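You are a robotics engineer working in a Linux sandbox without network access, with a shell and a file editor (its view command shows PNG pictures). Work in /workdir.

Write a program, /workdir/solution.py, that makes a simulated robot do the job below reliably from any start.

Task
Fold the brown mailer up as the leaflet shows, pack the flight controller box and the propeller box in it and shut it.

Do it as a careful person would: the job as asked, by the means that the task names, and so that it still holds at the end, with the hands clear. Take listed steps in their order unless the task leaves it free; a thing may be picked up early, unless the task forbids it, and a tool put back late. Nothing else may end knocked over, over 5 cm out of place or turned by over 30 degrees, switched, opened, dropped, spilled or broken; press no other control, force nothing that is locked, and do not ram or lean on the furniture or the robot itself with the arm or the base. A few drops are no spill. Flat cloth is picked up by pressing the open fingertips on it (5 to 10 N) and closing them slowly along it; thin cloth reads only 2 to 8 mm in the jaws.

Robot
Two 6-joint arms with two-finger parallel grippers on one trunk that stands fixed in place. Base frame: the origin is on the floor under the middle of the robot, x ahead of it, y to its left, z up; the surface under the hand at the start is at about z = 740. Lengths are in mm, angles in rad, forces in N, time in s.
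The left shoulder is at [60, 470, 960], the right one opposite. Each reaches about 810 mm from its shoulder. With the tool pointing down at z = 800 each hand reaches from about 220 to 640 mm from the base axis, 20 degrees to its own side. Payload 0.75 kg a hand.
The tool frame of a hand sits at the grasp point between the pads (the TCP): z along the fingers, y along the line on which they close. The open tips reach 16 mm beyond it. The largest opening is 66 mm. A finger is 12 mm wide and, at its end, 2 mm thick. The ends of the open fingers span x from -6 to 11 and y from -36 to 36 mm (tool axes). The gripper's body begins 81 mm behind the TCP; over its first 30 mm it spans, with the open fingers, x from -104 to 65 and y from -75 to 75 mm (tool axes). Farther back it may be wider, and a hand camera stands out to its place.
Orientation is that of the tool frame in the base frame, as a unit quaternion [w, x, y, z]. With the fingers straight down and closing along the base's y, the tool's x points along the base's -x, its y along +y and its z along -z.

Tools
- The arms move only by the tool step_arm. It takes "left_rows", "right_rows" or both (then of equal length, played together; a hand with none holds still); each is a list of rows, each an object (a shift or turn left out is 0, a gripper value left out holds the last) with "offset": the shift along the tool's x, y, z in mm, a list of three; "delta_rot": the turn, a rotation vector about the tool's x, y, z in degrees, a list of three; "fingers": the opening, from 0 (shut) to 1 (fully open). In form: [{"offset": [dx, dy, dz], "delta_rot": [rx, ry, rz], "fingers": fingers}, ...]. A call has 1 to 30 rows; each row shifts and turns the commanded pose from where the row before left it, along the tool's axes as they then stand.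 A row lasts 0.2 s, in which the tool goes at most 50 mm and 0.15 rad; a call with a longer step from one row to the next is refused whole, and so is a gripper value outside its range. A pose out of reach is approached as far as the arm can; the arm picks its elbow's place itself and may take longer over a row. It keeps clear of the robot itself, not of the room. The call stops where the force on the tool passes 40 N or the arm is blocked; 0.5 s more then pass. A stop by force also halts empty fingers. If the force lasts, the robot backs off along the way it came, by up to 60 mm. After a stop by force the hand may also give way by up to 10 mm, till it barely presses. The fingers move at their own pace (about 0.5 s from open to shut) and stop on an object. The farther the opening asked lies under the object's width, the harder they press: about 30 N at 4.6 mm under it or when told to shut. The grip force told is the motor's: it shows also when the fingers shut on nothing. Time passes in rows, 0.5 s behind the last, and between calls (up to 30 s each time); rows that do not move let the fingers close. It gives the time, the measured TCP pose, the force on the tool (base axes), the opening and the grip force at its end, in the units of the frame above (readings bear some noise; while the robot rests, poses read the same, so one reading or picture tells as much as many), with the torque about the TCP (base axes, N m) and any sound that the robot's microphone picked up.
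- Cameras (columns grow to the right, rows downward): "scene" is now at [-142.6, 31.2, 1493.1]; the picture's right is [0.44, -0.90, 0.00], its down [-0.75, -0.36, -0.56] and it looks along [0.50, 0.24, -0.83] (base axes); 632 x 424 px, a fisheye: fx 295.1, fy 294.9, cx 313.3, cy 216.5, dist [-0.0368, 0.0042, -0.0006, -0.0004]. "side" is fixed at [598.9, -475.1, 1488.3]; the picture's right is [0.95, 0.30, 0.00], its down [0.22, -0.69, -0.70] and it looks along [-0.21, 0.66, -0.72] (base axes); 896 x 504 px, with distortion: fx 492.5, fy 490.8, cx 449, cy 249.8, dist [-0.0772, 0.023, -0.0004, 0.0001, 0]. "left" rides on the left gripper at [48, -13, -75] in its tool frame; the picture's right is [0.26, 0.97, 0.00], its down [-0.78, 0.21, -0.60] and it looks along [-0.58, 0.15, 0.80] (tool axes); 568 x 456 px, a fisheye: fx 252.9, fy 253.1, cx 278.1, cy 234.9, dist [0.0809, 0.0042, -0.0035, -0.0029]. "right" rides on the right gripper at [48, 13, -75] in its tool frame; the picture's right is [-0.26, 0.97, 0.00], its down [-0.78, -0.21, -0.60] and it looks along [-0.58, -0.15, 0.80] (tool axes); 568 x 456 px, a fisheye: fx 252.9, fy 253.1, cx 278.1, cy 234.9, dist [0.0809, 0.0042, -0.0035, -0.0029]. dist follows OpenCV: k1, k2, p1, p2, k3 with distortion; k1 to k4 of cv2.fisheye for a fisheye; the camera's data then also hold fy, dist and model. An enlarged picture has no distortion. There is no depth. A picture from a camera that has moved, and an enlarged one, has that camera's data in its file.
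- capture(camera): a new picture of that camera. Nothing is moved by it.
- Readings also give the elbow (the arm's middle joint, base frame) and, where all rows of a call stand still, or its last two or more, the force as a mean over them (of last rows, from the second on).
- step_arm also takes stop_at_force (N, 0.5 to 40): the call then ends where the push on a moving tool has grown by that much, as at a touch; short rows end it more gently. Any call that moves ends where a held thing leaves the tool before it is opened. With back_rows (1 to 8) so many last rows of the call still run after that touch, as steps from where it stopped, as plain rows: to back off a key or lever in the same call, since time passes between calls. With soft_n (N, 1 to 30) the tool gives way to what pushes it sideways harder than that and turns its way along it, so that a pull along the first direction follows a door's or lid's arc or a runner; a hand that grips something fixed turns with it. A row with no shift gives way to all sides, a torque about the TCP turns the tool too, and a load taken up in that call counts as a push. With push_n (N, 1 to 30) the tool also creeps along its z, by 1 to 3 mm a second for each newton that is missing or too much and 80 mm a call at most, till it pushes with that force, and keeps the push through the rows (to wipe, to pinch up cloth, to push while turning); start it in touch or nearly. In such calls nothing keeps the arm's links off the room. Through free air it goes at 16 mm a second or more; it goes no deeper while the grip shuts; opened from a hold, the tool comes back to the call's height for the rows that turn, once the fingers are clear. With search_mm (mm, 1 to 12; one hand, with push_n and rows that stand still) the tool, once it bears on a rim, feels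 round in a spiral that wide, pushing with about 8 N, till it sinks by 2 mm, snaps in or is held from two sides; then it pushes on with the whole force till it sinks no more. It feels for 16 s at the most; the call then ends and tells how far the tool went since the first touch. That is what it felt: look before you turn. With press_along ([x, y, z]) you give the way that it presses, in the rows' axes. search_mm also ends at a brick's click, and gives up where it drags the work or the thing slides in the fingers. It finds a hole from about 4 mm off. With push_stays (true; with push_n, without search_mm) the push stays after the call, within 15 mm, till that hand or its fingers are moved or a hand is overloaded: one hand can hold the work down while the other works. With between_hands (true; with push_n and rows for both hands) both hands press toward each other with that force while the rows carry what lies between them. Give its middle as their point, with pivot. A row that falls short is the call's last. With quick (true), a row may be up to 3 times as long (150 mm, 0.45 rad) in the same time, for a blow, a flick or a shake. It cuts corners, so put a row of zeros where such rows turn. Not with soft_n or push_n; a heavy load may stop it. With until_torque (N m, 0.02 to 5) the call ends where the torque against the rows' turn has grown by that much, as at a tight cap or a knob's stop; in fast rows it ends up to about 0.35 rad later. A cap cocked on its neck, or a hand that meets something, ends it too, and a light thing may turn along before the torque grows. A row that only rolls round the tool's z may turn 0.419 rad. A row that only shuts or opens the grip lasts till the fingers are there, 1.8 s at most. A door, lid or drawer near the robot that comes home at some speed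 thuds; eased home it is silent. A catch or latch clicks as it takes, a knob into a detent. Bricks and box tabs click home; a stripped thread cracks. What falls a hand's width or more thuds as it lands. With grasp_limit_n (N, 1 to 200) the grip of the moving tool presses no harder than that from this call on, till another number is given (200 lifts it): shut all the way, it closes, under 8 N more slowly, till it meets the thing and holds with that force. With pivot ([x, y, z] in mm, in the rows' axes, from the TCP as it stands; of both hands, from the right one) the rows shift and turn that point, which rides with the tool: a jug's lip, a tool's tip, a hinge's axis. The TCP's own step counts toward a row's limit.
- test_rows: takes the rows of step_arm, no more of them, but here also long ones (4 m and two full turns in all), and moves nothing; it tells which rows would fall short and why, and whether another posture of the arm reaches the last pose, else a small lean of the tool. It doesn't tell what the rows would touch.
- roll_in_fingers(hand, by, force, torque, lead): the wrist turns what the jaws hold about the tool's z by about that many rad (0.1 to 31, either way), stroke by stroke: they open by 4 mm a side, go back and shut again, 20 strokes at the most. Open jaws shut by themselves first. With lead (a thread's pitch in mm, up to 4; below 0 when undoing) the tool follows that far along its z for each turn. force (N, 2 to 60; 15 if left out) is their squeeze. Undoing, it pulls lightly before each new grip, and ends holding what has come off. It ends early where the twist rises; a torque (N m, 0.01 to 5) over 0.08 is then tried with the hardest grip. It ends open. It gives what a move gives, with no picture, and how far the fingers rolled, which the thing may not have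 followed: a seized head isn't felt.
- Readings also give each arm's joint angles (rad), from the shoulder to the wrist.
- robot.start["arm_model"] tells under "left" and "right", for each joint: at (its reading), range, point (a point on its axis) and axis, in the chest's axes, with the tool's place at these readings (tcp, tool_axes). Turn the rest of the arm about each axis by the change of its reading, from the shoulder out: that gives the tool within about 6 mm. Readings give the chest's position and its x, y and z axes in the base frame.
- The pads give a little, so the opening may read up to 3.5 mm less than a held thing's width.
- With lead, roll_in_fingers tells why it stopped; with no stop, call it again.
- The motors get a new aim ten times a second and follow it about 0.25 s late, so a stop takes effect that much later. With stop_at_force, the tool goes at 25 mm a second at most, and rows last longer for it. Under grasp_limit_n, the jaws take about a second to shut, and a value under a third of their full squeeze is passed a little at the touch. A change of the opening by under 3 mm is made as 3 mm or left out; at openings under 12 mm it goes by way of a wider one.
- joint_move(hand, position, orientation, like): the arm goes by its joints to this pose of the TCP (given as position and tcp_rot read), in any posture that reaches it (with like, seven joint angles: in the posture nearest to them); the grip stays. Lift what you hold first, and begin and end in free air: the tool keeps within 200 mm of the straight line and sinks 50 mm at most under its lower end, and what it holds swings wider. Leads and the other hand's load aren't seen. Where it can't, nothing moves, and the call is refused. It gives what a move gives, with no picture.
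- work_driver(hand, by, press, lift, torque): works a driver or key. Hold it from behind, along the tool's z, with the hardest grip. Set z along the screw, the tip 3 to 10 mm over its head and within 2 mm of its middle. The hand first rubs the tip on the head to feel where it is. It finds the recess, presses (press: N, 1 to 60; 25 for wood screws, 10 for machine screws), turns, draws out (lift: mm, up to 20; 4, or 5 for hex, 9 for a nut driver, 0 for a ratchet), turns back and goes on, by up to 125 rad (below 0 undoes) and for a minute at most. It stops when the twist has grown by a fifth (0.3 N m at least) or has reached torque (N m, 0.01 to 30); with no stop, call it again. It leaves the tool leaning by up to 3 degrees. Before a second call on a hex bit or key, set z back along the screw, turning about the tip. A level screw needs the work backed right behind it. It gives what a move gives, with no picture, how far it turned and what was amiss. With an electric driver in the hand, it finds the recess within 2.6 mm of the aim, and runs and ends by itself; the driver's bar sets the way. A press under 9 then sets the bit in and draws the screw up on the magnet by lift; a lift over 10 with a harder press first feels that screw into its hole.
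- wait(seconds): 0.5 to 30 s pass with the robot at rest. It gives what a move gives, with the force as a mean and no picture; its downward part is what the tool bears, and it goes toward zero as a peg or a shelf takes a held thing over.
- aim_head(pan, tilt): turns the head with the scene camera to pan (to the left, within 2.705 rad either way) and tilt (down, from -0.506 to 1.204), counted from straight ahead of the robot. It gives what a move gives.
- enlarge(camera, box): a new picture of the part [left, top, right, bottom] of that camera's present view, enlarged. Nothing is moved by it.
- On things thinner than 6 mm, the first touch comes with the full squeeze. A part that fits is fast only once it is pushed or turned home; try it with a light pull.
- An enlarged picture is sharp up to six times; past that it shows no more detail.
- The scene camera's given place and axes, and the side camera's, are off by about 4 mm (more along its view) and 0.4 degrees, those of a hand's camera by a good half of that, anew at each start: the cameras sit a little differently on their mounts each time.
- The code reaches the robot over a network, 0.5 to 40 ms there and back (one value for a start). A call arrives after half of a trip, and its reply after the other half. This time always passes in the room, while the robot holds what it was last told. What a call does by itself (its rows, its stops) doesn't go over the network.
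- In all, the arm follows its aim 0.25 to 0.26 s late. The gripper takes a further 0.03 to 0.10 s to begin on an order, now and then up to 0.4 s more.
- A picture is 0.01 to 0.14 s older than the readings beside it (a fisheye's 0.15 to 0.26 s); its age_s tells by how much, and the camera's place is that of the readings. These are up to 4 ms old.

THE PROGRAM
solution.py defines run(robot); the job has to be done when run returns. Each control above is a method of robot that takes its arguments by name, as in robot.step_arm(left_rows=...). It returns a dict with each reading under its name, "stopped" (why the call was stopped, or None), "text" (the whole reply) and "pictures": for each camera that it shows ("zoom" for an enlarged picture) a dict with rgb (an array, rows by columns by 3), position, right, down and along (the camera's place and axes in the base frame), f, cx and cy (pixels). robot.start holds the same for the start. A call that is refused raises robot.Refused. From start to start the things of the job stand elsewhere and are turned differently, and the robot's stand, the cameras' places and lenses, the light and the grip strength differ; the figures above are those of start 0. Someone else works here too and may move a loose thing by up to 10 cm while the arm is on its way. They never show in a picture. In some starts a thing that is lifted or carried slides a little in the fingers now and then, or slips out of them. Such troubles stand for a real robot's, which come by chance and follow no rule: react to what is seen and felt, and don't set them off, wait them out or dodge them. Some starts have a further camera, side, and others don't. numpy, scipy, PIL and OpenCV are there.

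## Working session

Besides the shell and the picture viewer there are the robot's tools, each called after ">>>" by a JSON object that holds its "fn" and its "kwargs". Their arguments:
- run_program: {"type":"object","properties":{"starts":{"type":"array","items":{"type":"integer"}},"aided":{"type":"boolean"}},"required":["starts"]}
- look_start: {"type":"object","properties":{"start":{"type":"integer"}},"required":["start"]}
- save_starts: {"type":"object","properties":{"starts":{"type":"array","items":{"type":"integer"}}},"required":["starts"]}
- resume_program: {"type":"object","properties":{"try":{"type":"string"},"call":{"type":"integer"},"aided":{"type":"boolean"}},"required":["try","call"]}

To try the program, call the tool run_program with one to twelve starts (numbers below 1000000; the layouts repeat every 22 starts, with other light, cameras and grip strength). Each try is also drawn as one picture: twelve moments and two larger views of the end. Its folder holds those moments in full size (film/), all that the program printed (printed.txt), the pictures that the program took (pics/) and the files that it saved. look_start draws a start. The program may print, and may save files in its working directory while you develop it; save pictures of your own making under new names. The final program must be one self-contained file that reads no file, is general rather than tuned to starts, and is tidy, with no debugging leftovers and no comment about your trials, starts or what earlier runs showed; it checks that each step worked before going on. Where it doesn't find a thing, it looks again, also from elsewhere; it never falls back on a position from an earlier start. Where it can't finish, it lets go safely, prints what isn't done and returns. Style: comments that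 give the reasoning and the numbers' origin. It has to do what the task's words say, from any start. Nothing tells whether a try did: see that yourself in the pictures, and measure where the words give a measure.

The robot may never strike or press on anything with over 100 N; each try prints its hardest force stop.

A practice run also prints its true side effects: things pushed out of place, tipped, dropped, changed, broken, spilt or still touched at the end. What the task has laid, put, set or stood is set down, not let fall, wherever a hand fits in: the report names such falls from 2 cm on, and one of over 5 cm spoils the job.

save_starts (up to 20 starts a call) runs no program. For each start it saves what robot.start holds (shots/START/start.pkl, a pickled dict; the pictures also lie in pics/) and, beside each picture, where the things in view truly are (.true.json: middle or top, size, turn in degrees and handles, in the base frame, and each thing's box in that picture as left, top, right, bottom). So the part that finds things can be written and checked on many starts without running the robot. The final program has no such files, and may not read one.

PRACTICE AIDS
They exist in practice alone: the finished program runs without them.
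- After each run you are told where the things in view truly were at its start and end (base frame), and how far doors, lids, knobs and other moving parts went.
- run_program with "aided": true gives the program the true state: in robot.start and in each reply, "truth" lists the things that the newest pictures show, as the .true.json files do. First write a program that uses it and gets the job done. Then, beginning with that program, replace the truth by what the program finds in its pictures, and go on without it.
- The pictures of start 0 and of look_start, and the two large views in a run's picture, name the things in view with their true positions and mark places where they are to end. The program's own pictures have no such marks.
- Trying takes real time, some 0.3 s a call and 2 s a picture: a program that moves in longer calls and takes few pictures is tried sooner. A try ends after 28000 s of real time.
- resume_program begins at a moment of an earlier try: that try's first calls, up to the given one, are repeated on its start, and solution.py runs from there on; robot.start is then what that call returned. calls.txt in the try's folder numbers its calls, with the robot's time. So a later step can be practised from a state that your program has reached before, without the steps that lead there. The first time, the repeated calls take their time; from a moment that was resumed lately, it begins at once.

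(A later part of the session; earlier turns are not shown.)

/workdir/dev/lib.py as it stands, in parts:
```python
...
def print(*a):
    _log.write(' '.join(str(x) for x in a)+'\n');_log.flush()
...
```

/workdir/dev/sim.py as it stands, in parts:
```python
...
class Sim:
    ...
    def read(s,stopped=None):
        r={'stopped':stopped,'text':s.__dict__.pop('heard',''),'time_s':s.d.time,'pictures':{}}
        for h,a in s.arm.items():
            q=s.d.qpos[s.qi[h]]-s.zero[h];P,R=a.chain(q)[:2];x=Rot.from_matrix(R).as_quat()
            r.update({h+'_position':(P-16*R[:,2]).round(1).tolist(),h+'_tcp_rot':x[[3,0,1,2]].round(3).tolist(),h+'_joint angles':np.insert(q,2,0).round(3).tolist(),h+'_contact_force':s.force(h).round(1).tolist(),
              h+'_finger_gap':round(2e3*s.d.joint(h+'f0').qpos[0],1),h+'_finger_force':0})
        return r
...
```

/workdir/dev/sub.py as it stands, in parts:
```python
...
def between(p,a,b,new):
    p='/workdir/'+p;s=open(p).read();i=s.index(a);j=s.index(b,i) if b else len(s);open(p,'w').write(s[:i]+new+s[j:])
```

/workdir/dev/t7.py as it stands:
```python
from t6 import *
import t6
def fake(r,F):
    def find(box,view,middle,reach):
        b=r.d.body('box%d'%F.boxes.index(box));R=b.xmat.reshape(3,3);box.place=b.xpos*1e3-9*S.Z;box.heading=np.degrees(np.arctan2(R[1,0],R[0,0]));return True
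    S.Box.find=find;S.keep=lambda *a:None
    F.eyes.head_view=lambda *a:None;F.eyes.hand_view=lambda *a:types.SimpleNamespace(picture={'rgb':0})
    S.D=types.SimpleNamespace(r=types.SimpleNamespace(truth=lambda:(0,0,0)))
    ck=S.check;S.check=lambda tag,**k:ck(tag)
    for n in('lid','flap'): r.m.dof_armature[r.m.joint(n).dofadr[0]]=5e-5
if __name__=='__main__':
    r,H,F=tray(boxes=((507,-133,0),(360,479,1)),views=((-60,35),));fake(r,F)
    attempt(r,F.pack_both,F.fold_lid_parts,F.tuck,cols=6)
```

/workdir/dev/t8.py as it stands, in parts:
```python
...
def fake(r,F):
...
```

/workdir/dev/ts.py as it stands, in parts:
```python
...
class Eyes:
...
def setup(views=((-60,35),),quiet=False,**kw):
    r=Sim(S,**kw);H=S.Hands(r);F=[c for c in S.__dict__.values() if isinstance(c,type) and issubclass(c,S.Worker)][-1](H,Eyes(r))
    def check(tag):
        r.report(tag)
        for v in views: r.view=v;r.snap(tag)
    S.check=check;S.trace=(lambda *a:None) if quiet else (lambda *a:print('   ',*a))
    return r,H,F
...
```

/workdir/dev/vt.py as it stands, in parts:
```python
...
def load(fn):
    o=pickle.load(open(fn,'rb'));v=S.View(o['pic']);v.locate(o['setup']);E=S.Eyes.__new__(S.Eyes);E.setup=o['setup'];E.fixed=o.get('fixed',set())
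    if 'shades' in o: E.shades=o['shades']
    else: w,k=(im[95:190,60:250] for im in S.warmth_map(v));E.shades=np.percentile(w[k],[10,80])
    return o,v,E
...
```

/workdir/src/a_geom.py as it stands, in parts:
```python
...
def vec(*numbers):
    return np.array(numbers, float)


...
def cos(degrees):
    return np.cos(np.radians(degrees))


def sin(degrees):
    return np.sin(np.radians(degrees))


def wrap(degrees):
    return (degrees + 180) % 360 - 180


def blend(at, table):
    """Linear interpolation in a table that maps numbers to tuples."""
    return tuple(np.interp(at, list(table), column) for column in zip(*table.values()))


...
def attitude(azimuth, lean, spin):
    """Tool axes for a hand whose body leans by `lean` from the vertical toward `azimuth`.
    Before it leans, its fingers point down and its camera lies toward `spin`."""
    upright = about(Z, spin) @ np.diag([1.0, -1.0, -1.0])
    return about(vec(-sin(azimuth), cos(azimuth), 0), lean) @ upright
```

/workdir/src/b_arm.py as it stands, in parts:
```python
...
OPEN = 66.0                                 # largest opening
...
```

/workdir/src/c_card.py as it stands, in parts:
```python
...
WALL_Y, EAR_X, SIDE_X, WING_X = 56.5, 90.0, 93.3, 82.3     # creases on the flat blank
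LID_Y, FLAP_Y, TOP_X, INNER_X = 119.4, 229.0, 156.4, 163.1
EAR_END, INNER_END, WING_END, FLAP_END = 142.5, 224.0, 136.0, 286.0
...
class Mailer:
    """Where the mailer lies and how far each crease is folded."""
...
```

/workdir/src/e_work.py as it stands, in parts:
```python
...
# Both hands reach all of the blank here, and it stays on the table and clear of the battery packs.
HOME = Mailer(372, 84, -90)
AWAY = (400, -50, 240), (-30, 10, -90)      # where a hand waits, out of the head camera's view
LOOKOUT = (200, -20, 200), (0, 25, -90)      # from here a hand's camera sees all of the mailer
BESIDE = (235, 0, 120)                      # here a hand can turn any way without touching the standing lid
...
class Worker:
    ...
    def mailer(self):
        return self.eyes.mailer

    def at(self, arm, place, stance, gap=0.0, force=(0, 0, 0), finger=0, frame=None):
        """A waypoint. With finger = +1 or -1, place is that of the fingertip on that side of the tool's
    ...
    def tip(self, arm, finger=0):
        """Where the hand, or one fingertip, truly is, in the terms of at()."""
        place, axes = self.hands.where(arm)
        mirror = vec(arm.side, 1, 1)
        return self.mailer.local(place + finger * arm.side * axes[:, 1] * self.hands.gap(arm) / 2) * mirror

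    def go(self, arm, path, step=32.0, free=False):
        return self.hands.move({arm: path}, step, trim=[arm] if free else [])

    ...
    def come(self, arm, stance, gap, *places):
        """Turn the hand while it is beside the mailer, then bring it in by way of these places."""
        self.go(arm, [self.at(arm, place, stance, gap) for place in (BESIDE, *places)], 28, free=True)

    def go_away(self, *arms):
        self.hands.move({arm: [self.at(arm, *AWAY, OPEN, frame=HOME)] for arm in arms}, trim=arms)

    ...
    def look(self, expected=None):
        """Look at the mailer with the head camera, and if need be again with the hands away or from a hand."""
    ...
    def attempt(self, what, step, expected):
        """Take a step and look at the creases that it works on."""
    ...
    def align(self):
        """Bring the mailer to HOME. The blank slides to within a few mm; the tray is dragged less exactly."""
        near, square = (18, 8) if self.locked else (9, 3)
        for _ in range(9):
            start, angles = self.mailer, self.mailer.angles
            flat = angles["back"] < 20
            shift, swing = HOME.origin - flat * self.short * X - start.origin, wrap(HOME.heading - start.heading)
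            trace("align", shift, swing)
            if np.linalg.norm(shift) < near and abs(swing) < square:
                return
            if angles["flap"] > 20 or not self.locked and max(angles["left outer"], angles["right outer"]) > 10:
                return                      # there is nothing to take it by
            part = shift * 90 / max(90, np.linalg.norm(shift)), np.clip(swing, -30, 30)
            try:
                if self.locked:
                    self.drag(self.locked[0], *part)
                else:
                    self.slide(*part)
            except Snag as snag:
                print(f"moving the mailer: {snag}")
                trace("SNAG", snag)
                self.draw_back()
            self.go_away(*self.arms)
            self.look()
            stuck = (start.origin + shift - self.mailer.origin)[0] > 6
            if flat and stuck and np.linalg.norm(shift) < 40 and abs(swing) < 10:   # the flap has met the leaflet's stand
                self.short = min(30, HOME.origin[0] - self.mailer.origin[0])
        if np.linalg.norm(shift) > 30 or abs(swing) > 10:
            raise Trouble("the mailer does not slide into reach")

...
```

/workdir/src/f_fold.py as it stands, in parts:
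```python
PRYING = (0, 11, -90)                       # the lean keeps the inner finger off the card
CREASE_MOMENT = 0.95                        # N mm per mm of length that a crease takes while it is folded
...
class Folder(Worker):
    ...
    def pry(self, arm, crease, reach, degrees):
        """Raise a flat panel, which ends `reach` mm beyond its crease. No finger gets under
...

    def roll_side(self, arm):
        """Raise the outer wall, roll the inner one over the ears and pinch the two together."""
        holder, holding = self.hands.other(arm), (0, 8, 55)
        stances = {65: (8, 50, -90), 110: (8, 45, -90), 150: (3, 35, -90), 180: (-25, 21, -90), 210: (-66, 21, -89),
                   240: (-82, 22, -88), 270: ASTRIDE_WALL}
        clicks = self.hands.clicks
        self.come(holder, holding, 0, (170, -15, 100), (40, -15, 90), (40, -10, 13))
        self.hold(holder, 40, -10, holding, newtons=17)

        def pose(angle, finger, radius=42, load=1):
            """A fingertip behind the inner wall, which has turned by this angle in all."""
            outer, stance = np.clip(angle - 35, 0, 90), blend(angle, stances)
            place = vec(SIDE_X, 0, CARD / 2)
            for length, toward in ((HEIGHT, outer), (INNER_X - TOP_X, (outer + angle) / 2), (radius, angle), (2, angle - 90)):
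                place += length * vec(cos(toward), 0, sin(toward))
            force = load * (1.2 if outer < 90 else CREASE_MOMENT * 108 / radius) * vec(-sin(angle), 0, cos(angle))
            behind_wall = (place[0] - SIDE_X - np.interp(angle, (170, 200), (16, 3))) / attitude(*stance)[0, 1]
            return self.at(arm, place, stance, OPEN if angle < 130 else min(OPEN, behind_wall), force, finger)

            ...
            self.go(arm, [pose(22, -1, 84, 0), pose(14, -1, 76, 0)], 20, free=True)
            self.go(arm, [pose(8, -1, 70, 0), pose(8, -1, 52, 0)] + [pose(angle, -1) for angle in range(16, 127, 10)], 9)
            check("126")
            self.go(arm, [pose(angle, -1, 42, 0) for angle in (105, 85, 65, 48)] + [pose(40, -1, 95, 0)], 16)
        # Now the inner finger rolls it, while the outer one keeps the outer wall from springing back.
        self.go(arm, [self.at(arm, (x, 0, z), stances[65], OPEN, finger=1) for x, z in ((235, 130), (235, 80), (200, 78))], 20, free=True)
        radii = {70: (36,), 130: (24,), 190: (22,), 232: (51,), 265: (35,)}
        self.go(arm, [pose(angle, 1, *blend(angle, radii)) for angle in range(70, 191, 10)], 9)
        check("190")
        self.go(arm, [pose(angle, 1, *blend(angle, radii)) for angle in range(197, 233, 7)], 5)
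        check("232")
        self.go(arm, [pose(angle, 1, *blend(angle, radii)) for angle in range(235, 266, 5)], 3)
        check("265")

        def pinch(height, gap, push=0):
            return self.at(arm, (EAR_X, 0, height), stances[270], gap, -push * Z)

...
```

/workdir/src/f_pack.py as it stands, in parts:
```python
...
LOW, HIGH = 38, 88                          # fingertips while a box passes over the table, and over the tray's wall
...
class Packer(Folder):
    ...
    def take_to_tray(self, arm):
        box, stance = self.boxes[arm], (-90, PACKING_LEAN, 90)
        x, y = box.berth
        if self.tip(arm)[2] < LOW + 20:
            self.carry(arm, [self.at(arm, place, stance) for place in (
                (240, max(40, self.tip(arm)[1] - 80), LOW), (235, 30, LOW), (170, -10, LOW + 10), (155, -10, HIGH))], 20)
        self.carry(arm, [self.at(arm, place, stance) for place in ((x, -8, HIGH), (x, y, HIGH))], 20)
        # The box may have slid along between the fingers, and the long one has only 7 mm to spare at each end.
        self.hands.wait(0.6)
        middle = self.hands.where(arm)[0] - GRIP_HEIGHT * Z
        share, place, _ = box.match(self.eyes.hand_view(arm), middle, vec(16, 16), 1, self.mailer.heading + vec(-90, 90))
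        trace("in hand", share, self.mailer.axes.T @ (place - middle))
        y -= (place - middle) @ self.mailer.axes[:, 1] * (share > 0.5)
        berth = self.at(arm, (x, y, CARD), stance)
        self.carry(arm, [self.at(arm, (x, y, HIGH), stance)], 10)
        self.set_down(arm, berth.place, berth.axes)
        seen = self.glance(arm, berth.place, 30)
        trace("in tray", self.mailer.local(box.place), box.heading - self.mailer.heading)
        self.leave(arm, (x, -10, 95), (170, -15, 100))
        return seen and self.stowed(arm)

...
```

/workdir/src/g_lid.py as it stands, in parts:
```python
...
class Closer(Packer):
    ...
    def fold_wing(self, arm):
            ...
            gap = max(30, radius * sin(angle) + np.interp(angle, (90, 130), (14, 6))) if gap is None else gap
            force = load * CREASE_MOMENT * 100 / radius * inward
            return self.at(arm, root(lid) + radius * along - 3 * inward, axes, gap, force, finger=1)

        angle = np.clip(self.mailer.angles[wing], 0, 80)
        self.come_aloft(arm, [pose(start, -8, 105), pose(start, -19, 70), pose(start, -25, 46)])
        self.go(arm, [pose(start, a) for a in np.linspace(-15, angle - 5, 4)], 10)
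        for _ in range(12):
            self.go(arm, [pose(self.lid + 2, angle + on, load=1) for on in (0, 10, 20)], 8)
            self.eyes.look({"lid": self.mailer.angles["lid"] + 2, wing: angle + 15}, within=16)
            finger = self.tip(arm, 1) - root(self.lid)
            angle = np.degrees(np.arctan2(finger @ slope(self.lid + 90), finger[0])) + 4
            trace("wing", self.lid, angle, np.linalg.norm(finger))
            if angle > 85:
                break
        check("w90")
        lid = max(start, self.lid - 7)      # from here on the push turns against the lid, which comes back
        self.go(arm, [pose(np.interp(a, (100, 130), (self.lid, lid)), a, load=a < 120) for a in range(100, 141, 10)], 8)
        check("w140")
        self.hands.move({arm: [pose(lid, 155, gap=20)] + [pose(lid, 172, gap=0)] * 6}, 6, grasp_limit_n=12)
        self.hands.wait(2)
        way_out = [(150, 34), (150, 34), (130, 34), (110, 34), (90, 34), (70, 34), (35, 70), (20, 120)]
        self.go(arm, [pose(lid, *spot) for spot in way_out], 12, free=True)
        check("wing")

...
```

```bash
cd /workdir; cat dev/sub.py; python3 - <<'E'
import sys;sys.path.insert(0,'dev')
s=open('src/f_fold.py').read()
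old=s[s.index("            force = load * (1.2 if outer < 90"):s.index('        check("190")')]
new='''            lever = radius + np.interp(angle, (190, 220), (INNER_X - TOP_X, 0))
            force = load * (1.2 if outer < 90 else CREASE_MOMENT * 108 / lever) * vec(-sin(angle), 0, cos(angle))
            behind_wall = (place[0] - SIDE_X - np.interp(angle, (170, 200), (16, 3))) / attitude(*stance)[0, 1]
            return self.at(arm, place, stance, OPEN if angle < 130 else min(OPEN, behind_wall), force, finger)

        def bent():
            return self.mailer.angles[arm.name + " inner"] + self.mailer.angles[arm.name + " top"]

        # The wall's top has two creases, and the first to give goes on giving. A finger that starts close to
        # them and slides away from them loads the outer one more, which has to be folded first.
        radii = {70: (30,), 120: (15,), 190: (28,), 232: (51,), 265: (35,)}
        self.come(arm, PRYING, 50)
        if self.mailer.angles[arm.name + " outer"] < 18:
            for _ in range(5):
                self.pry(arm, vec((TOP_X + INNER_X) / 2, 0, 0), INNER_END - (TOP_X + INNER_X) / 2, 62)
                self.go(arm, [self.at(arm, (265, 0, 45), PRYING, 50, finger=-1)], 20, free=True)
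                self.eyes.look({arm.name + " inner": 15})
                if bent() > 8:
                    break
            # The outer finger slips under the pried wall and lifts the whole side. It comes down only
            # just beyond the wall's edge, since other things lie close by.
            self.go(arm, [pose(22, -1, 84, 0), pose(14, -1, 76, 0)], 20, free=True)
            self.go(arm, [pose(8, -1, 70, 0), pose(8, -1, 52, 0)]
                    + [pose(angle, -1, np.interp(angle, (56, 96, 126), (42, 22, 30))) for angle in range(16, 127, 10)], 9)
            check("126")
            self.go(arm, [pose(angle, -1, 42, 0) for angle in (105, 85, 65, 48)] + [pose(40, -1, 95, 0)], 16)
        if bent() > 70:
            self.press_top(arm)
            self.go(arm, [pose(190, 1, 22, 0)], 9)
        else:
            # Now the inner finger rolls it, while the outer one keeps the outer wall from springing back.
            self.go(arm, [self.at(arm, (x, 0, z), stances[65], OPEN, finger=1) for x, z in ((235, 130), (235, 80), (200, 78))], 20, free=True)
            self.go(arm, [pose(angle, 1, *blend(angle, radii)) for angle in range(70, 191, 10)], 9)
'''
s=s.replace(old,new)
s=s.replace('''    def roll_side(self, arm):
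''','''    def press_top(self, arm):
        """A rolled wall has sprung open again. The lower finger stands it up, and the upper one presses its top flat."""
        def pose(x, z, gap, push=0):
            return self.at(arm, (x, 0, z), (5, 60, -90), gap, -push * Z, finger=-1)

        self.go(arm, [pose(235, 100, OPEN), pose(175, 32, OPEN)], 20, free=True)
        self.go(arm, [pose(120, 31, OPEN), pose(105, 35, OPEN), pose(95, 38, OPEN)], 9)
        check("raised")
        self.go(arm, [pose(95, 38, gap) for gap in (54, 42, 30, 26, 26)] + [pose(95, 38, 26, 22)] * 8, 6)
        check("pressed")
        self.go(arm, [pose(96, 40, 26), pose(97, 44, 34)], 6)

    def roll_side(self, arm):
''')
open('src/f_fold.py','w').write(s)

s=open('src/g_lid.py').read()
old='''            self.go(arm, [pose(self.lid + 2, angle + on, load=1) for on in (0, 10, 20)], 8)
'''
new='''            nods = self.lid + 2, min(self.lid, start + 4)       # as the wing comes round, the lid springs back
            self.go(arm, [pose(np.interp(a, (35, 80), nods), a, load=1) for a in angle + vec(0, 10, 20)], 8)
'''
assert old in s;s=s.replace(old,new)
old="        lid = max(start, self.lid - 7)      # from here on the push turns against the lid, which comes back\n"
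assert old in s
open('src/g_lid.py','w').write(s)

s=open('src/e_work.py').read()
s=s.replace('''HOME = Mailer(372, 84, -90)
''','''HOME = Mailer(372, 84, -90)
TRAY_HOME = Mailer(373, 68, -90)            # the tray is narrower, and the right hand has to reach into it
''')
s=s.replace('''        """Bring the mailer to HOME. The blank slides to within a few mm; the tray is dragged less exactly."""
        near, square = (18, 8) if self.locked else (9, 3)
''','''        """Bring the mailer home. The blank slides to within a few mm; the tray is dragged less exactly."""
        near, square = (15, 7) if self.locked else (9, 3)
        home = TRAY_HOME if len(self.locked) == 2 else HOME
''')
s=s.replace("shift, swing = HOME.origin - flat * self.short * X - start.origin, wrap(HOME.heading - start.heading)","shift, swing = home.origin - flat * self.short * X - start.origin, wrap(home.heading - start.heading)")
open('src/e_work.py','w').write(s)
s=open('src/f_pack.py').read()
s=s.replace("(240, max(40, self.tip(arm)[1] - 80), LOW), (235, 30, LOW)","(240, max(60, self.tip(arm)[1] - 80), LOW), (222, 30, LOW)")
open('src/f_pack.py','w').write(s)
E
cat dev/t12.py; python3 - <<'E'
import json,glob
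for k in (5,14,15):
    t=json.load(open(glob.glob(f'/workdir/shots/{k}/pics/*scene.true.json')[0]))
    for x in (t['things'] if isinstance(t,dict) else t):
        if not x['name'].startswith('brown mailer '): print(k,{a:b for a,b in x.items() if a in('name','centre','size','yaw','top')})
E
```

```text
def sub(p,*pairs):
    p='/workdir/'+p;s=open(p).read()
    for a,b in pairs:
        assert s.count(a)==1,(p,a,s.count(a));s=s.replace(a,b)
    open(p,'w').write(s)
def between(p,a,b,new):
    p='/workdir/'+p;s=open(p).read();i=s.index(a);j=s.index(b,i) if b else len(s);open(p,'w').write(s[:i]+new+s[j:])
from t8 import *
import sys
r,H,F=setup(pose=(372,84,-90),quiet=True,views=((-60,35),),boxes=((567,-125,0),(400,505,56)));fake(r,F)
F.go_away(*F.arms);F.eyes.look()
S.trace=lambda *a:print('  ',*a) if a[0] in('--','SNAG','wing') else None
attempt(r,F.raise_walls,cols=5)
5 {'name': 'brown mailer', 'centre': [362.0, 214.0, 741.0], 'size': [186.0, 113.0, 3.0], 'yaw': -67.0}
5 {'name': 'flight controller box', 'centre': [316.0, -116.0, 749.0], 'size': [68.0, 52.0, 18.0], 'yaw': 43.0}
5 {'name': 'propeller box', 'centre': [320.0, 500.0, 749.0], 'size': [92.0, 40.0, 18.0], 'yaw': -87.0}
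5 {'name': 'small blue pack', 'centre': [298.0, -193.0, 749.0], 'size': [20.0, 48.0, 18.0], 'yaw': -88.0}
14 {'name': 'brown mailer', 'centre': [329.0, 149.0, 741.0], 'size': [186.0, 113.0, 3.0], 'yaw': -62.0}
14 {'name': 'flight controller box', 'centre': [305.0, -109.0, 749.0], 'size': [68.0, 52.0, 18.0], 'yaw': 17.0}
14 {'name': 'propeller box', 'centre': [367.0, 506.0, 749.0], 'size': [92.0, 40.0, 18.0], 'yaw': -17.0}
14 {'name': 'small blue pack', 'centre': [248.0, -193.0, 749.0], 'size': [20.0, 48.0, 18.0], 'yaw': -88.0}
14 {'name': 'small white pack', 'centre': [328.0, -193.0, 749.0], 'size': [20.0, 48.0, 18.0], 'yaw': -86.0}
15 {'name': 'brown mailer', 'centre': [373.0, 161.0, 741.0], 'size': [186.0, 113.0, 3.0], 'yaw': -71.0}
15 {'name': 'flight controller box', 'centre': [300.0, -116.0, 749.0], 'size': [68.0, 52.0, 18.0], 'yaw': -42.0}
15 {'name': 'propeller box', 'centre': [361.0, 454.0, 749.0], 'size': [92.0, 40.0, 18.0], 'yaw': -14.0}
15 {'name': 'small blue pack', 'centre': [298.0, -193.0, 749.0], 'size': [20.0, 48.0, 18.0], 'yaw': -88.0}
```

```bash
cd /workdir/dev; cat t13.py; cat t8.py | head -40; sed -n 1,200p sim.py | cut -c1-220
```

```text
from t8 import *
import sys,t6
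for lid in map(int,sys.argv[1:]):
    r,H,F=tray(a=t6.a|{'lid':lid,'left wing':21},quiet=True,boxes=((372,56,0),(372,117,0)));fake(r,F)
    for i in(0,1): r.d.qpos[r.m.jnt_qposadr[r.m.body(f'box{i}').jntadr[0]]+2]+=.003
    S.trace=lambda *a:print('  ',*[round(x) if isinstance(x,float) else x for x in a]) if a[0] in('--','SNAG','wing') else None
    attempt(r,F.fold_lid_parts,F.tuck,cols=5)
# stand-in: parking and packing from all layouts
from t7 import *
import json,sys
def lay(n):
    T={}
    for f in glob.glob(f'/workdir/shots/{n}/pics/*.true.json'):
        for x in json.load(open(f))['things']: T[x['name']]=x
    return [(*T[k]['centre'][:2],T[k]['yaw']) for k in('brown mailer','flight controller box','propeller box')]
def fake(r,F):
    def find(box,view,middle,reach):
        b=r.d.body('box%d'%list(F.boxes.values()).index(box));R=b.xmat.reshape(3,3);box.place=b.xpos*1e3-9*S.Z;box.heading=np.degrees(np.arctan2(R[1,0],R[0,0]));return True
    S.Box.find=find;S.keep=lambda *a:None
    S.Box.match=lambda box,view,middle,*a:(1,middle,0)
    F.eyes.head_view=lambda *a:None;F.eyes.hand_view=lambda *a:types.SimpleNamespace(picture={'rgb':0})
    S.D=types.SimpleNamespace(r=types.SimpleNamespace(truth=lambda:(0,0,0)),stage=lambda n:None,save=lambda *a:None);S.Hands.grip=lambda s,a:10
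    ck=S.check;S.check=lambda tag,**k:ck(tag)
    for n in('lid','flap'): r.m.dof_armature[r.m.joint(n).dofadr[0]]=5e-5
if __name__=='__main__':
  for n in map(int,sys.argv[1:]):
    M,a,b=lay(n);print('== layout',n,a,b)
    r,H,F=setup(pose=(M[0]+4,M[1],M[2]),boxes=(a,b),quiet=True);fake(r,F)
    S.trace=lambda *a:print('  ',*a) if a[0] in('pick','SNAG') else None
    for arm in(F.right,F.left):
        try: F.move_box(arm)
        except Exception as e: print('ERR',repr(e))
    r.report('parked')
"""Local MuJoCo stand-in for the robot and the blank, to plan motions and clearances."""
import sys,numpy as np,mujoco,cv2
from scipy.spatial.transform import Rotation as Rot
from scipy.spatial import ConvexHull
def f(v,k=1e-3): return ' '.join('%.6g'%(x*k) for x in np.ravel(v))
class Sim:
    class Refused(Exception): pass
    def __init__(s,S,pose=(375,90,-90),angles=None,rest=None,kc=1.0,mu=1.0,mut=.45,seed=0,zero_err=0,neg=-90,boxes=None,hands=None,fixed=True):
        s.S=S;s.rng=np.random.default_rng(seed);A=np.array;assets=[];s.neg=neg
        def hull(name,pts,cls,extra=''):
            assets.append(f'<mesh name="{name}" vertex="{f(pts)}"/>');return f'<geom name="{name}" type="mesh" mesh="{name}" class="{cls}" {extra}/>'
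        def box(name,lo,hi,cls):
            lo,hi=A(lo,float),A(hi,float);return f'<geom name="{name}" type="box" pos="{f((lo+hi)/2)}" size="{f(abs(hi-lo)/2)}" class="{cls}"/>'
        s.len={}
        def panel(n):
            p=S.PANELS[n];o=p.outline.copy()
            if n.endswith('inner'): o[:,0]=np.clip(o[:,0],-224,224)
            if n=='base': j='' if fixed else '<freejoint name="free"/>'
            else:
                out=np.cross(S.Z,p.axis)[:2];d=(o-p.pivot[:2])@out;L=np.ptp(o[abs(d)<.1]@p.axis[:2]);s.len[n]=L
                k=kc*1.5e-3*57.3*L/180
                j=f'<joint name="{n}" pos="{f(p.pivot)}" axis="{f(p.axis,1)}" stiffness="{k}" damping="{k*.03}" armature="2e-6" range="{neg} {172 if n[-3:]!="top" else 120}" solreflimit="0.004 1" solimplimit=".99 .999 .0
            lo,hi=o.min(0),o.max(0)
            if n in('base','front','back','lid') or n.endswith(('outer','top')): g=box('c '+n,[*lo,0],[*hi,2.8],'card')
            else: g=hull('c '+n,[(x,y,z) for x,y in o for z in(0,2.8)],'card')
            return j+g+''.join(f'<body name="{c}">{panel(c)}</body>' for c in S.PANELS if S.PANELS[c].parent==n)
        arms='';act=''
        for h,sg in(('left',-1),('right',1)):
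            fing=''
            for k,t in enumerate((-1,1)):
                pts=[(x,t*y,z) for z,xs,ys in((0,(-6,5),(0,2)),(-4,(-6.5,5.5),(0,2.6)),(-58,(-28,21),(6,27)),(-69,(-32,24),(7.5,28)),(-92,(-24,14),(7.5,28))) for x in xs for y in ys]
                fing+=f'<body gravcomp="1"><joint name="{h}f{k}" type="slide" axis="0 {t} 0" range="-.002 .033" armature=".3" damping="60"/>{hull(f"{h} finger{k}",pts,"finger")}</body>'
                act+=f'<position name="{h}f{k}" joint="{h}f{k}" kp="13000" forcerange="-30 30"/>'
            K=S.STIFFNESS;fr=K*A([4.5,12,8,2,1.7,3.8])/1000;arm=[.1,.3,.15,.03,.03,.005];dm=[9,35,16,3,6,.6]
            J=lambda i,ax:f'<joint name="{h}{i}" axis="{ax}" armature="{arm[i]}" damping="{dm[i]}" frictionloss="{fr[i]}" solreffriction="0.004 1" solimpfriction=".999 .9999 .001"/>'
            for i in range(6): act+=f'<position name="{h}{i}" joint="{h}{i}" kp="{K[i]}"/>'
            arms+=f'''<body gravcomp="1" pos="{f([60,-470*sg,960])}">{J(0,f"0 0 {sg}")}{J(1,"0 1 0")}<geom name="{h} upper" type="capsule" fromto="0 0 0 0 0 .3" size=".028" class="arm"/>
<body gravcomp="1" pos=".06 0 .3">{J(2,"0 1 0")}{J(3,f"0 0 {sg}")}<geom name="{h} forearm" type="capsule" fromto="0 0 0 0 0 .3" size=".03" class="arm"/>
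<body gravcomp="1" pos="0 0 .3">{J(4,"0 1 0")}{J(5,f"0 0 {sg}")}<geom name="{h} wrist" type="capsule" fromto="0 0 0 0 0 .05" size=".03" class="arm"/>
<body name="{h}" gravcomp="1" pos="0 0 .216">{box(h+" rail",[-24,-76,-115],[14,76,-90],"arm")}{box(h+" motor",[-42,-30,-150],[20,30,-115],"arm")}{box(h+" d405",[-118,-21,-156],[-63,21,-112],"arm")}{box(h+" mount",[-70,-1
{box(h+" fisheye",[36,13*sg-14,-112],[65,13*sg+14,-85],"arm")}{fing}</body></body></body></body>'''
        bx=''
        for i,(size,(x,y,a)) in enumerate(zip(((68,52,18),(92,40,18)),boxes or((520,-150,0),(450,480,0)))):
            bx+=f'<body name="box{i}" pos="{f([x,y,749.05])}" euler="0 0 {a}"><freejoint/><geom name="c box{i}" type="box" size="{f(A(size)/2)}" class="card" rgba=".2 {.4+.4*i} {.9-.6*i} 1" density="600"/></body>'
        xml=f'''<mujoco><option timestep="0.002" cone="elliptic" impratio="10" integrator="implicitfast" tolerance="1e-7" iterations="40"><flag multiccd="enable"/></option>
<default><geom solref="0.004 1" solimp=".99 .999 .0005" friction="{mut}"/><default class="card"><geom density="160" rgba=".8 .62 .38 1"/></default>
<default class="arm"><geom density="500" rgba=".35 .35 .4 1"/></default><default class="finger"><geom density="500" friction="{mu}" rgba=".2 .3 .6 1"/></default><default class="room"><geom rgba=".6 .6 .6 1"/></default></
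<worldbody>{box("table",[228-60*0,-900,700],[900,700,740],"room")}{box("plate",[-200,-420,780],[170,420,833],"room")}{box("packs",[236,-360,740],[392,-215,758],"room")}
<body name="base" pos="{f([pose[0],pose[1],740.02])}" euler="0 0 {pose[2]}">{panel("base")}</body>{arms}{bx}</worldbody><asset>{"".join(assets)}</asset><actuator>{act}</actuator>
<equality>{"".join(f'<joint joint1="{h}f0" joint2="{h}f1" solref="0.004 1" solimp=".99 .999 .001"/>' for h in("left","right"))}</equality>
<contact>{"".join(f'<exclude body1="base" body2="{h}"/>' for h in("front","back","left outer","right outer"))}{"".join(f'<exclude body1="{h} outer" body2="{h} inner"/>' for h in("left","right"))}</contact></mujoco>'''
        s.m=m=mujoco.MjModel.from_xml_string(xml);s.d=d=mujoco.MjData(m)
        s.gn=[m.geom(i).name for i in range(m.ngeom)]
        for i,n in enumerate(s.gn):
            if n.startswith('left '): m.geom_contype[i]=2;m.geom_conaffinity[i]=1|4
            elif n.startswith('right '): m.geom_contype[i]=4;m.geom_conaffinity[i]=1|2
            g=m.geom_bodyid==b;m.body_contype[b]=np.bitwise_or.reduce(m.geom_contype[g]);m.body_conaffinity[b]=np.bitwise_or.reduce(m.geom_conaffinity[g])
        s.ci=A([m.joint(n).qposadr[0] for n in S.CREASES]);s.rest=A([(rest or angles or {}).get(n,0.) for n in S.CREASES],float)
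        d.qpos[s.ci]=np.radians([(angles or {}).get(n,0) for n in S.CREASES])
        s.top=np.where(s.rest>1,np.maximum(s.rest/.58,s.rest/.62+16),0);s.cj=A([m.joint(n).id for n in S.CREASES]);s.cd=m.jnt_dofadr[s.cj];s.My=A([s.len[n] for n in S.CREASES])*.95e-3*kc
        s.arm={};s.cmd={};s.qi={};s.ai={};s.zero={};s.fing={};s.aim={}
        for h,p in(('left',(380,350,1000)),('right',(300,-60,980))):
            a=S.Arm.__new__(S.Arm);a.name=h;a.side=1 if h=='right' else -1;a.shoulder=A([60,-470*a.side,960.]);s.arm[h]=a
            s.cmd[h]=(A(p,float),np.diag([-1.,1,-1]));q=a.solve(*s.cmd[h]);s.qi[h]=[m.joint(f'{h}{i}').qposadr[0] for i in range(6)];s.ai[h]=[m.actuator(f'{h}{i}').id for i in range(6)]
            s.zero[h]=s.rng.normal(size=6)*A([1.5,1.5,2,4,4,6])/1000*zero_err;d.qpos[s.qi[h]]=q;s.aim[h]=q;s.setq(h,q);s.fing[h]=33.
            for k in(0,1): d.joint(f'{h}f{k}').qpos=.033;d.actuator(f'{h}f{k}').ctrl=.033
        s.fgoal=dict(s.fing);s.hits={};s.near={};s.frames=[];s.film=0;s.view=(-60,35);s.latched=set();s.ncall=0;s.peak=0
        s.body=[i for i,n in enumerate(s.gn) if n.startswith(('left ','right ')) and 'finger' not in n and 'upper' not in n]
        s.run(.6);s.start=s.read()
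    def setq(s,h,q): s.d.ctrl[s.ai[h]]=q+s.zero[h]+s.S.SAG*s.arm[h].chain(q)[3]/1000
    def ang(s): return dict(zip(s.S.CREASES,np.degrees(s.d.qpos[s.ci])))
    def mailer(s):
        b=s.d.body('base');R=b.xmat.reshape(3,3);M=s.S.Mailer(b.xpos[0]*1e3,b.xpos[1]*1e3,np.degrees(np.arctan2(R[1,0],R[0,0])),s.ang());M.tilt=np.degrees(np.arccos(min(1,R[2,2])));return M
    def tick(s):
        m,d=s.m,s.d;a=np.degrees(d.qpos[s.ci])
        s.rest=np.maximum(s.rest,np.minimum(.52*a,.62*(a-16)));s.rest+=np.maximum(0,np.minimum(.61*a,.7*(a-16))-s.rest)*.02/5
        s.top=np.maximum(s.top,abs(a));back=np.maximum(8,s.top-np.maximum(0,np.minimum(.52*s.top,.62*(s.top-16))))
        s.rest=np.minimum(s.rest,a+back);m.qpos_spring[s.ci]=np.radians(s.rest);k=s.My/np.radians(back);m.jnt_stiffness[s.cj]=k;m.dof_damping[s.cd]=k*.03
        A=s.ang()
        for h in s.fing:
            s.fing[h]+=np.clip(s.fgoal[h]-s.fing[h],-1.3,1.3)
            for k in(0,1): d.actuator(f'{h}f{k}').ctrl=s.fing[h]/1000
            if h not in s.latched and A[h+' top']+A[h+' inner']>174 and abs(A[h+' outer']-90)<6:
                s.latched.add(h);s.heard='heard: click, click';print('   [click',h,']')
                for n in('outer','top','inner'): m.jnt_range[m.joint(f'{h} {n}').id]=np.radians([89.5,90.5])
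        mujoco.mj_step(m,d,10)
        for i in range(d.ncon):
            c=d.contact[i];n1,n2=s.gn[c.geom1],s.gn[c.geom2]
            for x,y in((n1,n2),(n2,n1)):
                if x.startswith(('left ','right ')):
                    F=np.zeros(6);mujoco.mj_contactForce(m,d,i,F);k=(x.replace('finger0','f').replace('finger1','f'),y);s.hits[k]=max(s.hits.get(k,0),F[0]);break
        s.n=getattr(s,'n',0)+1
        if s.n%15==0:
            for i in s.body:
                for j in np.nonzero(np.linalg.norm(d.geom_xpos-d.geom_xpos[i],axis=1)-m.geom_rbound-m.geom_rbound[i]<.012)[0]:
                    if s.gn[j][:5]!=s.gn[i][:5]:
                        e=mujoco.mj_geomDistance(m,d,i,j,.012,None)*1e3
                        if e<11.9: k=(s.gn[i],s.gn[j]);s.near[k]=min(s.near.get(k,99),e)
        if s.film and s.n%int(s.film*50)==0: s.snap()
    def run(s,T):
        for _ in range(int(round(T/.02))): s.tick()
    def force(s,h):
        q=s.d.qpos[s.qi[h]];J=s.arm[h].chain(q)[2].copy();J[:3]/=1000;tau=s.d.actuator_force[s.ai[h]]
        return -np.linalg.solve(J@J.T+1e-5*np.eye(6),J@tau)[:3]
    def read(s,stopped=None):
        r={'stopped':stopped,'text':s.__dict__.pop('heard',''),'time_s':s.d.time,'pictures':{}}
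        for h,a in s.arm.items():
            q=s.d.qpos[s.qi[h]]-s.zero[h];P,R=a.chain(q)[:2];x=Rot.from_matrix(R).as_quat()
            r.update({h+'_position':(P-16*R[:,2]).round(1).tolist(),h+'_tcp_rot':x[[3,0,1,2]].round(3).tolist(),h+'_joint angles':np.insert(q,2,0).round(3).tolist(),h+'_contact_force':s.force(h).round(1).tolist(),
              h+'_finger_gap':round(2e3*s.d.joint(h+'f0').qpos[0],1),h+'_finger_force':0})
        return r
    def step_arm(s,left_rows=None,right_rows=None,**kw):
        s.push=kw.get("push_n")
        s.ncall+=1;rows={h:r for h,r in(('left',left_rows),('right',right_rows)) if r};n=len(next(iter(rows.values())));assert n<=30
        for k in range(n):
            q0=dict(s.aim)
            for h,rr in rows.items():
                r=rr[k];o=np.array(r.get('offset',[0,0,0]));w=np.radians(r.get('delta_rot',[0,0,0]))
                if np.linalg.norm(o)>50 or np.linalg.norm(w)>.15: raise s.Refused(f'{h} row {k} {r}')
                P,R=s.cmd[h];R1=R@Rot.from_rotvec(w).as_matrix();s.cmd[h]=(P-16*R[:,2]+R@o+16*R1[:,2],R1);q=s.arm[h].solve(s.cmd[h][0]-[0,0,15 if s.push else 0],R1)
                if q is None or q[1]>1.2217 or abs(q[5])>3.054 or q[4]>2.199: print('   [out of reach]',h,q);q=s.aim[h] if q is None else q
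                if np.abs(q-s.aim[h]).max()>.5: print('   [joint jump]',h,q-s.aim[h])
                s.aim[h]=q
                if 'fingers' in r: s.fgoal[h]=33*r['fingers'] if r['fingers']>0 else -1.
            for i in range(1,11):
                for h in rows: s.setq(h,q0[h]+(s.aim[h]-q0[h])*i/10)
                s.tick()
            for h in rows:
                F=np.linalg.norm(s.force(h));
                if max([v for k_,v in s.hits.items() if k_[0].startswith(h)]+[0])>25: s.peak=max(s.peak,F)
        s.run(.5);return s.read()
    def wait(s,seconds): s.ncall+=1;s.run(seconds);return s.read()
    def aim_head(s,**k): s.ncall+=1;return s.read()
    def report(s,tag=''):
        M=s.mailer();ab=lambda n:''.join(w[0] for w in n.split()).upper() if ' ' in n else n
        print(f'[{tag}] t{s.d.time:.0f} M({M.origin[0]:.0f},{M.origin[1]:.0f},{M.heading:.0f}) tilt{M.tilt:.0f}',' '.join(f'{ab(n)}={a:.0f}/{r:.0f}' for (n,a),r in zip(M.angles.items(),s.rest) if abs(a)>2 or r>2))
        if s.hits: print('      hits',', '.join(f'{a}~{b.replace("c ","")} {v:.1f}' for (a,b),v in s.hits.items() if v>.02))
        if s.near: print('      NEAR',', '.join(f'{a}~{b.replace("c ","")} {v:.0f}' for (a,b),v in s.near.items()))
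        s.hits={};s.near={}
    def snap(s,tag='',W=300,H=240,half=210):
        m,d=s.m,s.d;az,el=np.radians(s.view);M=s.mailer();az+=np.radians(-90);c=(M.origin+[0,0,80])/1e3
        v=np.array([np.cos(az)*np.cos(el),np.sin(az)*np.cos(el),np.sin(el)]);eye=c+v*1.5;r=np.cross([0,0,1],v);r/=np.linalg.norm(r);u=np.cross(v,r)
        x,y=np.meshgrid(np.linspace(-1,1,W),np.linspace(1,-1,H)*H/W);D=-v+(x[...,None]*r+y[...,None]*u)*half/1500;D/=np.linalg.norm(D,axis=2,keepdims=True)
        gid=np.zeros(W*H,np.int32);dist=np.zeros(W*H);nrm=np.zeros(W*H*3);m.geom_group[[i for i,n in enumerate(s.gn) if n.endswith(('plate','upper','forearm'))]]=1
        mujoco.mj_multiRay(m,d,eye,D.ravel(),np.array([1,0,0,0,0,0],np.uint8),1,-1,gid,dist,nrm,W*H,10)
        sh=.45+.55*np.abs(nrm.reshape(-1,3)@np.array([.3,.45,.84]));im=np.where(gid[:,None]>=0,m.geom_rgba[gid,2::-1]*sh[:,None],1).reshape(H,W,3)*255
        g=gid.reshape(H,W);e=(g!=np.roll(g,1,0))|(g!=np.roll(g,1,1));im[e]*=.5;im=im.astype(np.uint8).copy()
        cv2.putText(im,f'{d.time:.1f} {tag}',(4,14),0,.45,(0,0,255),1);s.frames.append(im)
    def save(s,path='/workdir/view/s.png',cols=4):
        F=s.frames
        if not F: return
        F=F+[F[0]*0]*(-len(F)%cols);cv2.imwrite(path,np.vstack([np.hstack(F[i:i+cols]) for i in range(0,len(F),cols)]))
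```

```bash
cd /workdir/dev; grep -n "def tray" -A6 t6.py t7.py | cut -c1-260; cat > t16.py <<'E'
from t8 import *
import t6
a=t6.a|{'right outer':52,'right top':34,'right inner':71}
r,H,F=setup(pose=(372,84,-90),angles=a,quiet=True,views=((-90,8),),boxes=((567,-125,0),(400,505,56)));fake(r,F)
F.go_away(*F.arms);F.eyes.look()
attempt(r,lambda:F.roll_side(F.right),cols=4)
E
timeout 300 python3 t16.py 2>&1 | cut -c1-260
```

```text
t6.py:7:def tray(pose=(374,80,-92),a=a,**k):
t6.py-8-    r,H,F=setup(pose=pose,angles=a,**k)
t6.py-9-    for n in a:
t6.py-10-        if n in('lid','flap') or 'wing' in n: continue
t6.py-11-        j=r.m.joint(n);r.m.jnt_range[j.id]=np.radians([a[n]-.2,a[n]+.2]);r.d.qpos[j.qposadr[0]]=np.radians(a[n]);r.rest[S.CREASES.index(n)]=a[n]
t6.py-12-        if 'ear' in n: g=r.m.geom('c '+n).id;r.m.geom_contype[g]=r.m.geom_conaffinity[g]=0
t6.py-13-    F.go_away(*F.arms);F.eyes.look()
   [click left ]
[raised] t21 M(372,84,-90) tilt0 front=88/88 back=86/88 lid=-18/-18 LFE=90/90 LBE=90/90 LO=89/90 LT=90/90 LI=90/90 LW=18/18 RFE=90/90 RBE=90/90 RO=84/52 RT=34/34 RI=72/71
      hits left f~left inner 5.8, left f~base 36.6, right f~right outer 2.1
[pressed] t25 M(372,84,-90) tilt0 front=88/88 back=86/88 lid=-18/-18 LFE=90/90 LBE=90/90 LO=90/90 LT=90/90 LI=90/90 LW=18/18 RFE=89/90 RBE=89/90 RO=84/52 RT=65/34 RI=66/71
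      hits left f~base 31.8, left f~left inner 0.1, right f~right outer 27.5, right f~right inner 25.8
[190] t30 M(372,84,-90) tilt0 front=88/88 back=86/88 lid=-18/-18 LFE=90/90 LBE=90/90 LO=90/90 LT=90/90 LI=90/90 LW=18/18 RFE=90/90 RBE=90/90 RO=79/52 RT=36/34 RI=75/71
      hits left f~base 31.2, left f~left inner 0.0, right f~right outer 12.5, right f~right inner 21.9, right d405~right wing 5.4
      NEAR right d405~right wing -0
[232] t32 M(372,84,-90) tilt0 front=88/88 back=87/88 lid=-18/-18 LFE=90/90 LBE=90/90 LO=90/90 LT=90/90 LI=90/90 LW=18/18 RFE=89/90 RBE=89/90 RO=87/52 RT=46/34 RI=100/71
      hits left f~base 30.4, left f~left inner 0.0, right f~right outer 3.1, right f~right inner 4.4
      NEAR left d405~right rail 9, right rail~left d405 9
   [click right ]
[265] t34 M(372,84,-90) tilt0 front=88/88 back=86/88 lid=-18/-18 LFE=90/90 LBE=90/90 LO=90/90 LT=90/90 LI=90/90 LW=18/18 RFE=89/90 RBE=89/90 RO=89/52 RT=90/47 RI=91/71
      hits left f~base 30.0, left f~left inner 0.0, right f~right inner 5.6
      NEAR left d405~right rail 9, right rail~left d405 9
[down] t38 M(372,84,-90) tilt0 front=88/88 back=86/88 lid=-18/-18 LFE=90/90 LBE=90/90 LO=90/90 LT=90/90 LI=90/90 LW=18/18 RFE=90/90 RBE=90/90 RO=90/52 RT=90/50 RI=91/71
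      hits left f~base 29.8, left f~left inner 0.0, right f~right inner 34.1, right f~right outer 35.9
real 5.4 calls 18
```

```bash
cd /workdir/dev; python3 - <<'E'
from sub import *
between('src/f_fold.py','        def pose(x, z, gap, push=0):','    def roll_side','''        def pose(x, z, gap, push=0, stance=(0, 63, -90)):
            return self.at(arm, (x, 0, z), stance, gap, -push * Z, finger=-1)

        self.go(arm, [pose(235, 100, OPEN), pose(175, 32, OPEN)], 20, free=True)
        self.go(arm, [pose(120, 31, OPEN), pose(104, 36, OPEN), pose(91, 42, OPEN)], 9)
        check("raised")
        self.go(arm, [pose(91, 42, gap) for gap in (54, 42, 32, 32)] + [pose(92, 33, 32, 22)] * 8, 6)
        check("pressed")
        self.go(arm, [pose(93, 40, 32), pose(96, 48, 34, stance=(-25, 48, -90))], 6)

''')
E
timeout 300 python3 t16.py 2>&1 | cut -c1-260 | sed -E 's/front=.*RFE=[0-9\/]+ RBE=[0-9\/]+//'
```

```text
   [click left ]
[raised] t21 M(372,84,-90) tilt0  RO=87/52 RT=34/34 RI=72/71
      hits left f~left inner 5.8, left f~base 36.6, right f~right outer 2.2
[pressed] t25 M(372,84,-90) tilt0  RO=83/52 RT=60/34 RI=70/71
      hits left f~base 31.8, left f~left inner 0.0, right f~right outer 17.4, right f~right inner 10.8
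[190] t31 M(372,84,-90) tilt0  RO=78/52 RT=38/34 RI=78/71
      hits left f~base 31.2, left f~left inner 0.0, right f~right outer 16.8, right f~right inner 10.6
[232] t34 M(372,84,-90) tilt0  RO=86/52 RT=46/34 RI=101/71
      hits left f~base 30.2, left f~left inner 0.0, right f~right outer 2.3, right f~right inner 4.5
      NEAR left d405~right rail 9, right rail~left d405 9
   [click right ]
[265] t36 M(372,84,-90) tilt0  RO=89/52 RT=89/47 RI=90/71
      hits left f~base 29.9, left f~left inner 0.0, right f~right inner 4.0
      NEAR left d405~right rail 0, right rail~left d405 0
[down] t39 M(372,84,-90) tilt0  RO=90/52 RT=90/50 RI=91/71
      hits left f~base 29.6, left f~left inner 0.0, right f~right inner 33.8, right f~right outer 36.0
real 4.1 calls 18
```

```bash
cd /workdir/dev; python3 - <<'E'
from sub import *
between('src/f_fold.py','        def pose(x, z, gap, push=0, stance','    def roll_side','''        def pose(x, z, gap, finger, push=0, stance=(0, 60, -90)):
            return self.at(arm, (x, 0, z), stance, gap, -push * vec(0.1, 0, 1), finger)

        self.go(arm, [pose(235, 100, OPEN, -1), pose(175, 32, OPEN, -1)], 20, free=True)
        self.go(arm, [pose(x, z, OPEN, -1) for x, z in ((120, 31), (104, 36), (91, 44))], 9)
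        check("raised")
        self.go(arm, [pose(91, 44, gap, -1) for gap in (56, 46, 38, 38)] + [pose(73, 63, 40, 1, 10)], 5)
        self.go(arm, [pose(75, 59, 46, 1, 14)] * 2 + [pose(75, 58, 46, 1, 24)] * 8, 5)
        check("pressed")
        self.go(arm, [pose(74, 62, 40, 1, 3), pose(72, 64, 36, 1, 2, (-25, 48, -90))], 6)

''')
E
timeout 300 python3 t16.py 2>&1 | cut -c1-260 | sed -E 's/front=.*RFE=[0-9\/]+ RBE=[0-9\/]+//'
```

```text
   [click left ]
[raised] t21 M(372,84,-90) tilt0  RO=87/52 RT=34/34 RI=72/71
      hits left f~left inner 5.8, left f~base 36.6, right f~right outer 3.1
[pressed] t26 M(372,84,-90) tilt0  RO=84/52 RT=68/34 RI=64/71
      hits left f~base 32.2, left f~left inner 0.1, right f~right outer 9.4, right f~right inner 28.3, right f~right top 18.3
[190] t32 M(372,84,-90) tilt0  RO=78/52 RT=39/34 RI=80/71
      hits left f~base 32.4, left f~left inner 0.0, right f~right outer 47.1, right f~right top 23.1, right f~right inner 22.7
      NEAR right d405~right wing 9
[232] t35 M(372,84,-90) tilt0  RO=87/52 RT=46/34 RI=101/71
      hits left f~base 30.2, left f~left inner 0.0, right f~right outer 2.3, right f~right inner 4.8
      NEAR left d405~right rail 9, right rail~left d405 9
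   [click right ]
[265] t37 M(372,84,-90) tilt0  RO=88/52 RT=89/47 RI=90/71
      hits left f~base 29.8, left f~left inner 0.0, right f~right inner 4.5, right f~right outer 4.0
      NEAR left d405~right rail 8, right rail~left d405 8
[down] t40 M(372,84,-90) tilt0  RO=90/52 RT=90/50 RI=91/71
      hits left f~base 29.5, left f~left inner 0.0, right f~right inner 37.9, right f~right outer 36.0
real 6.1 calls 19
```

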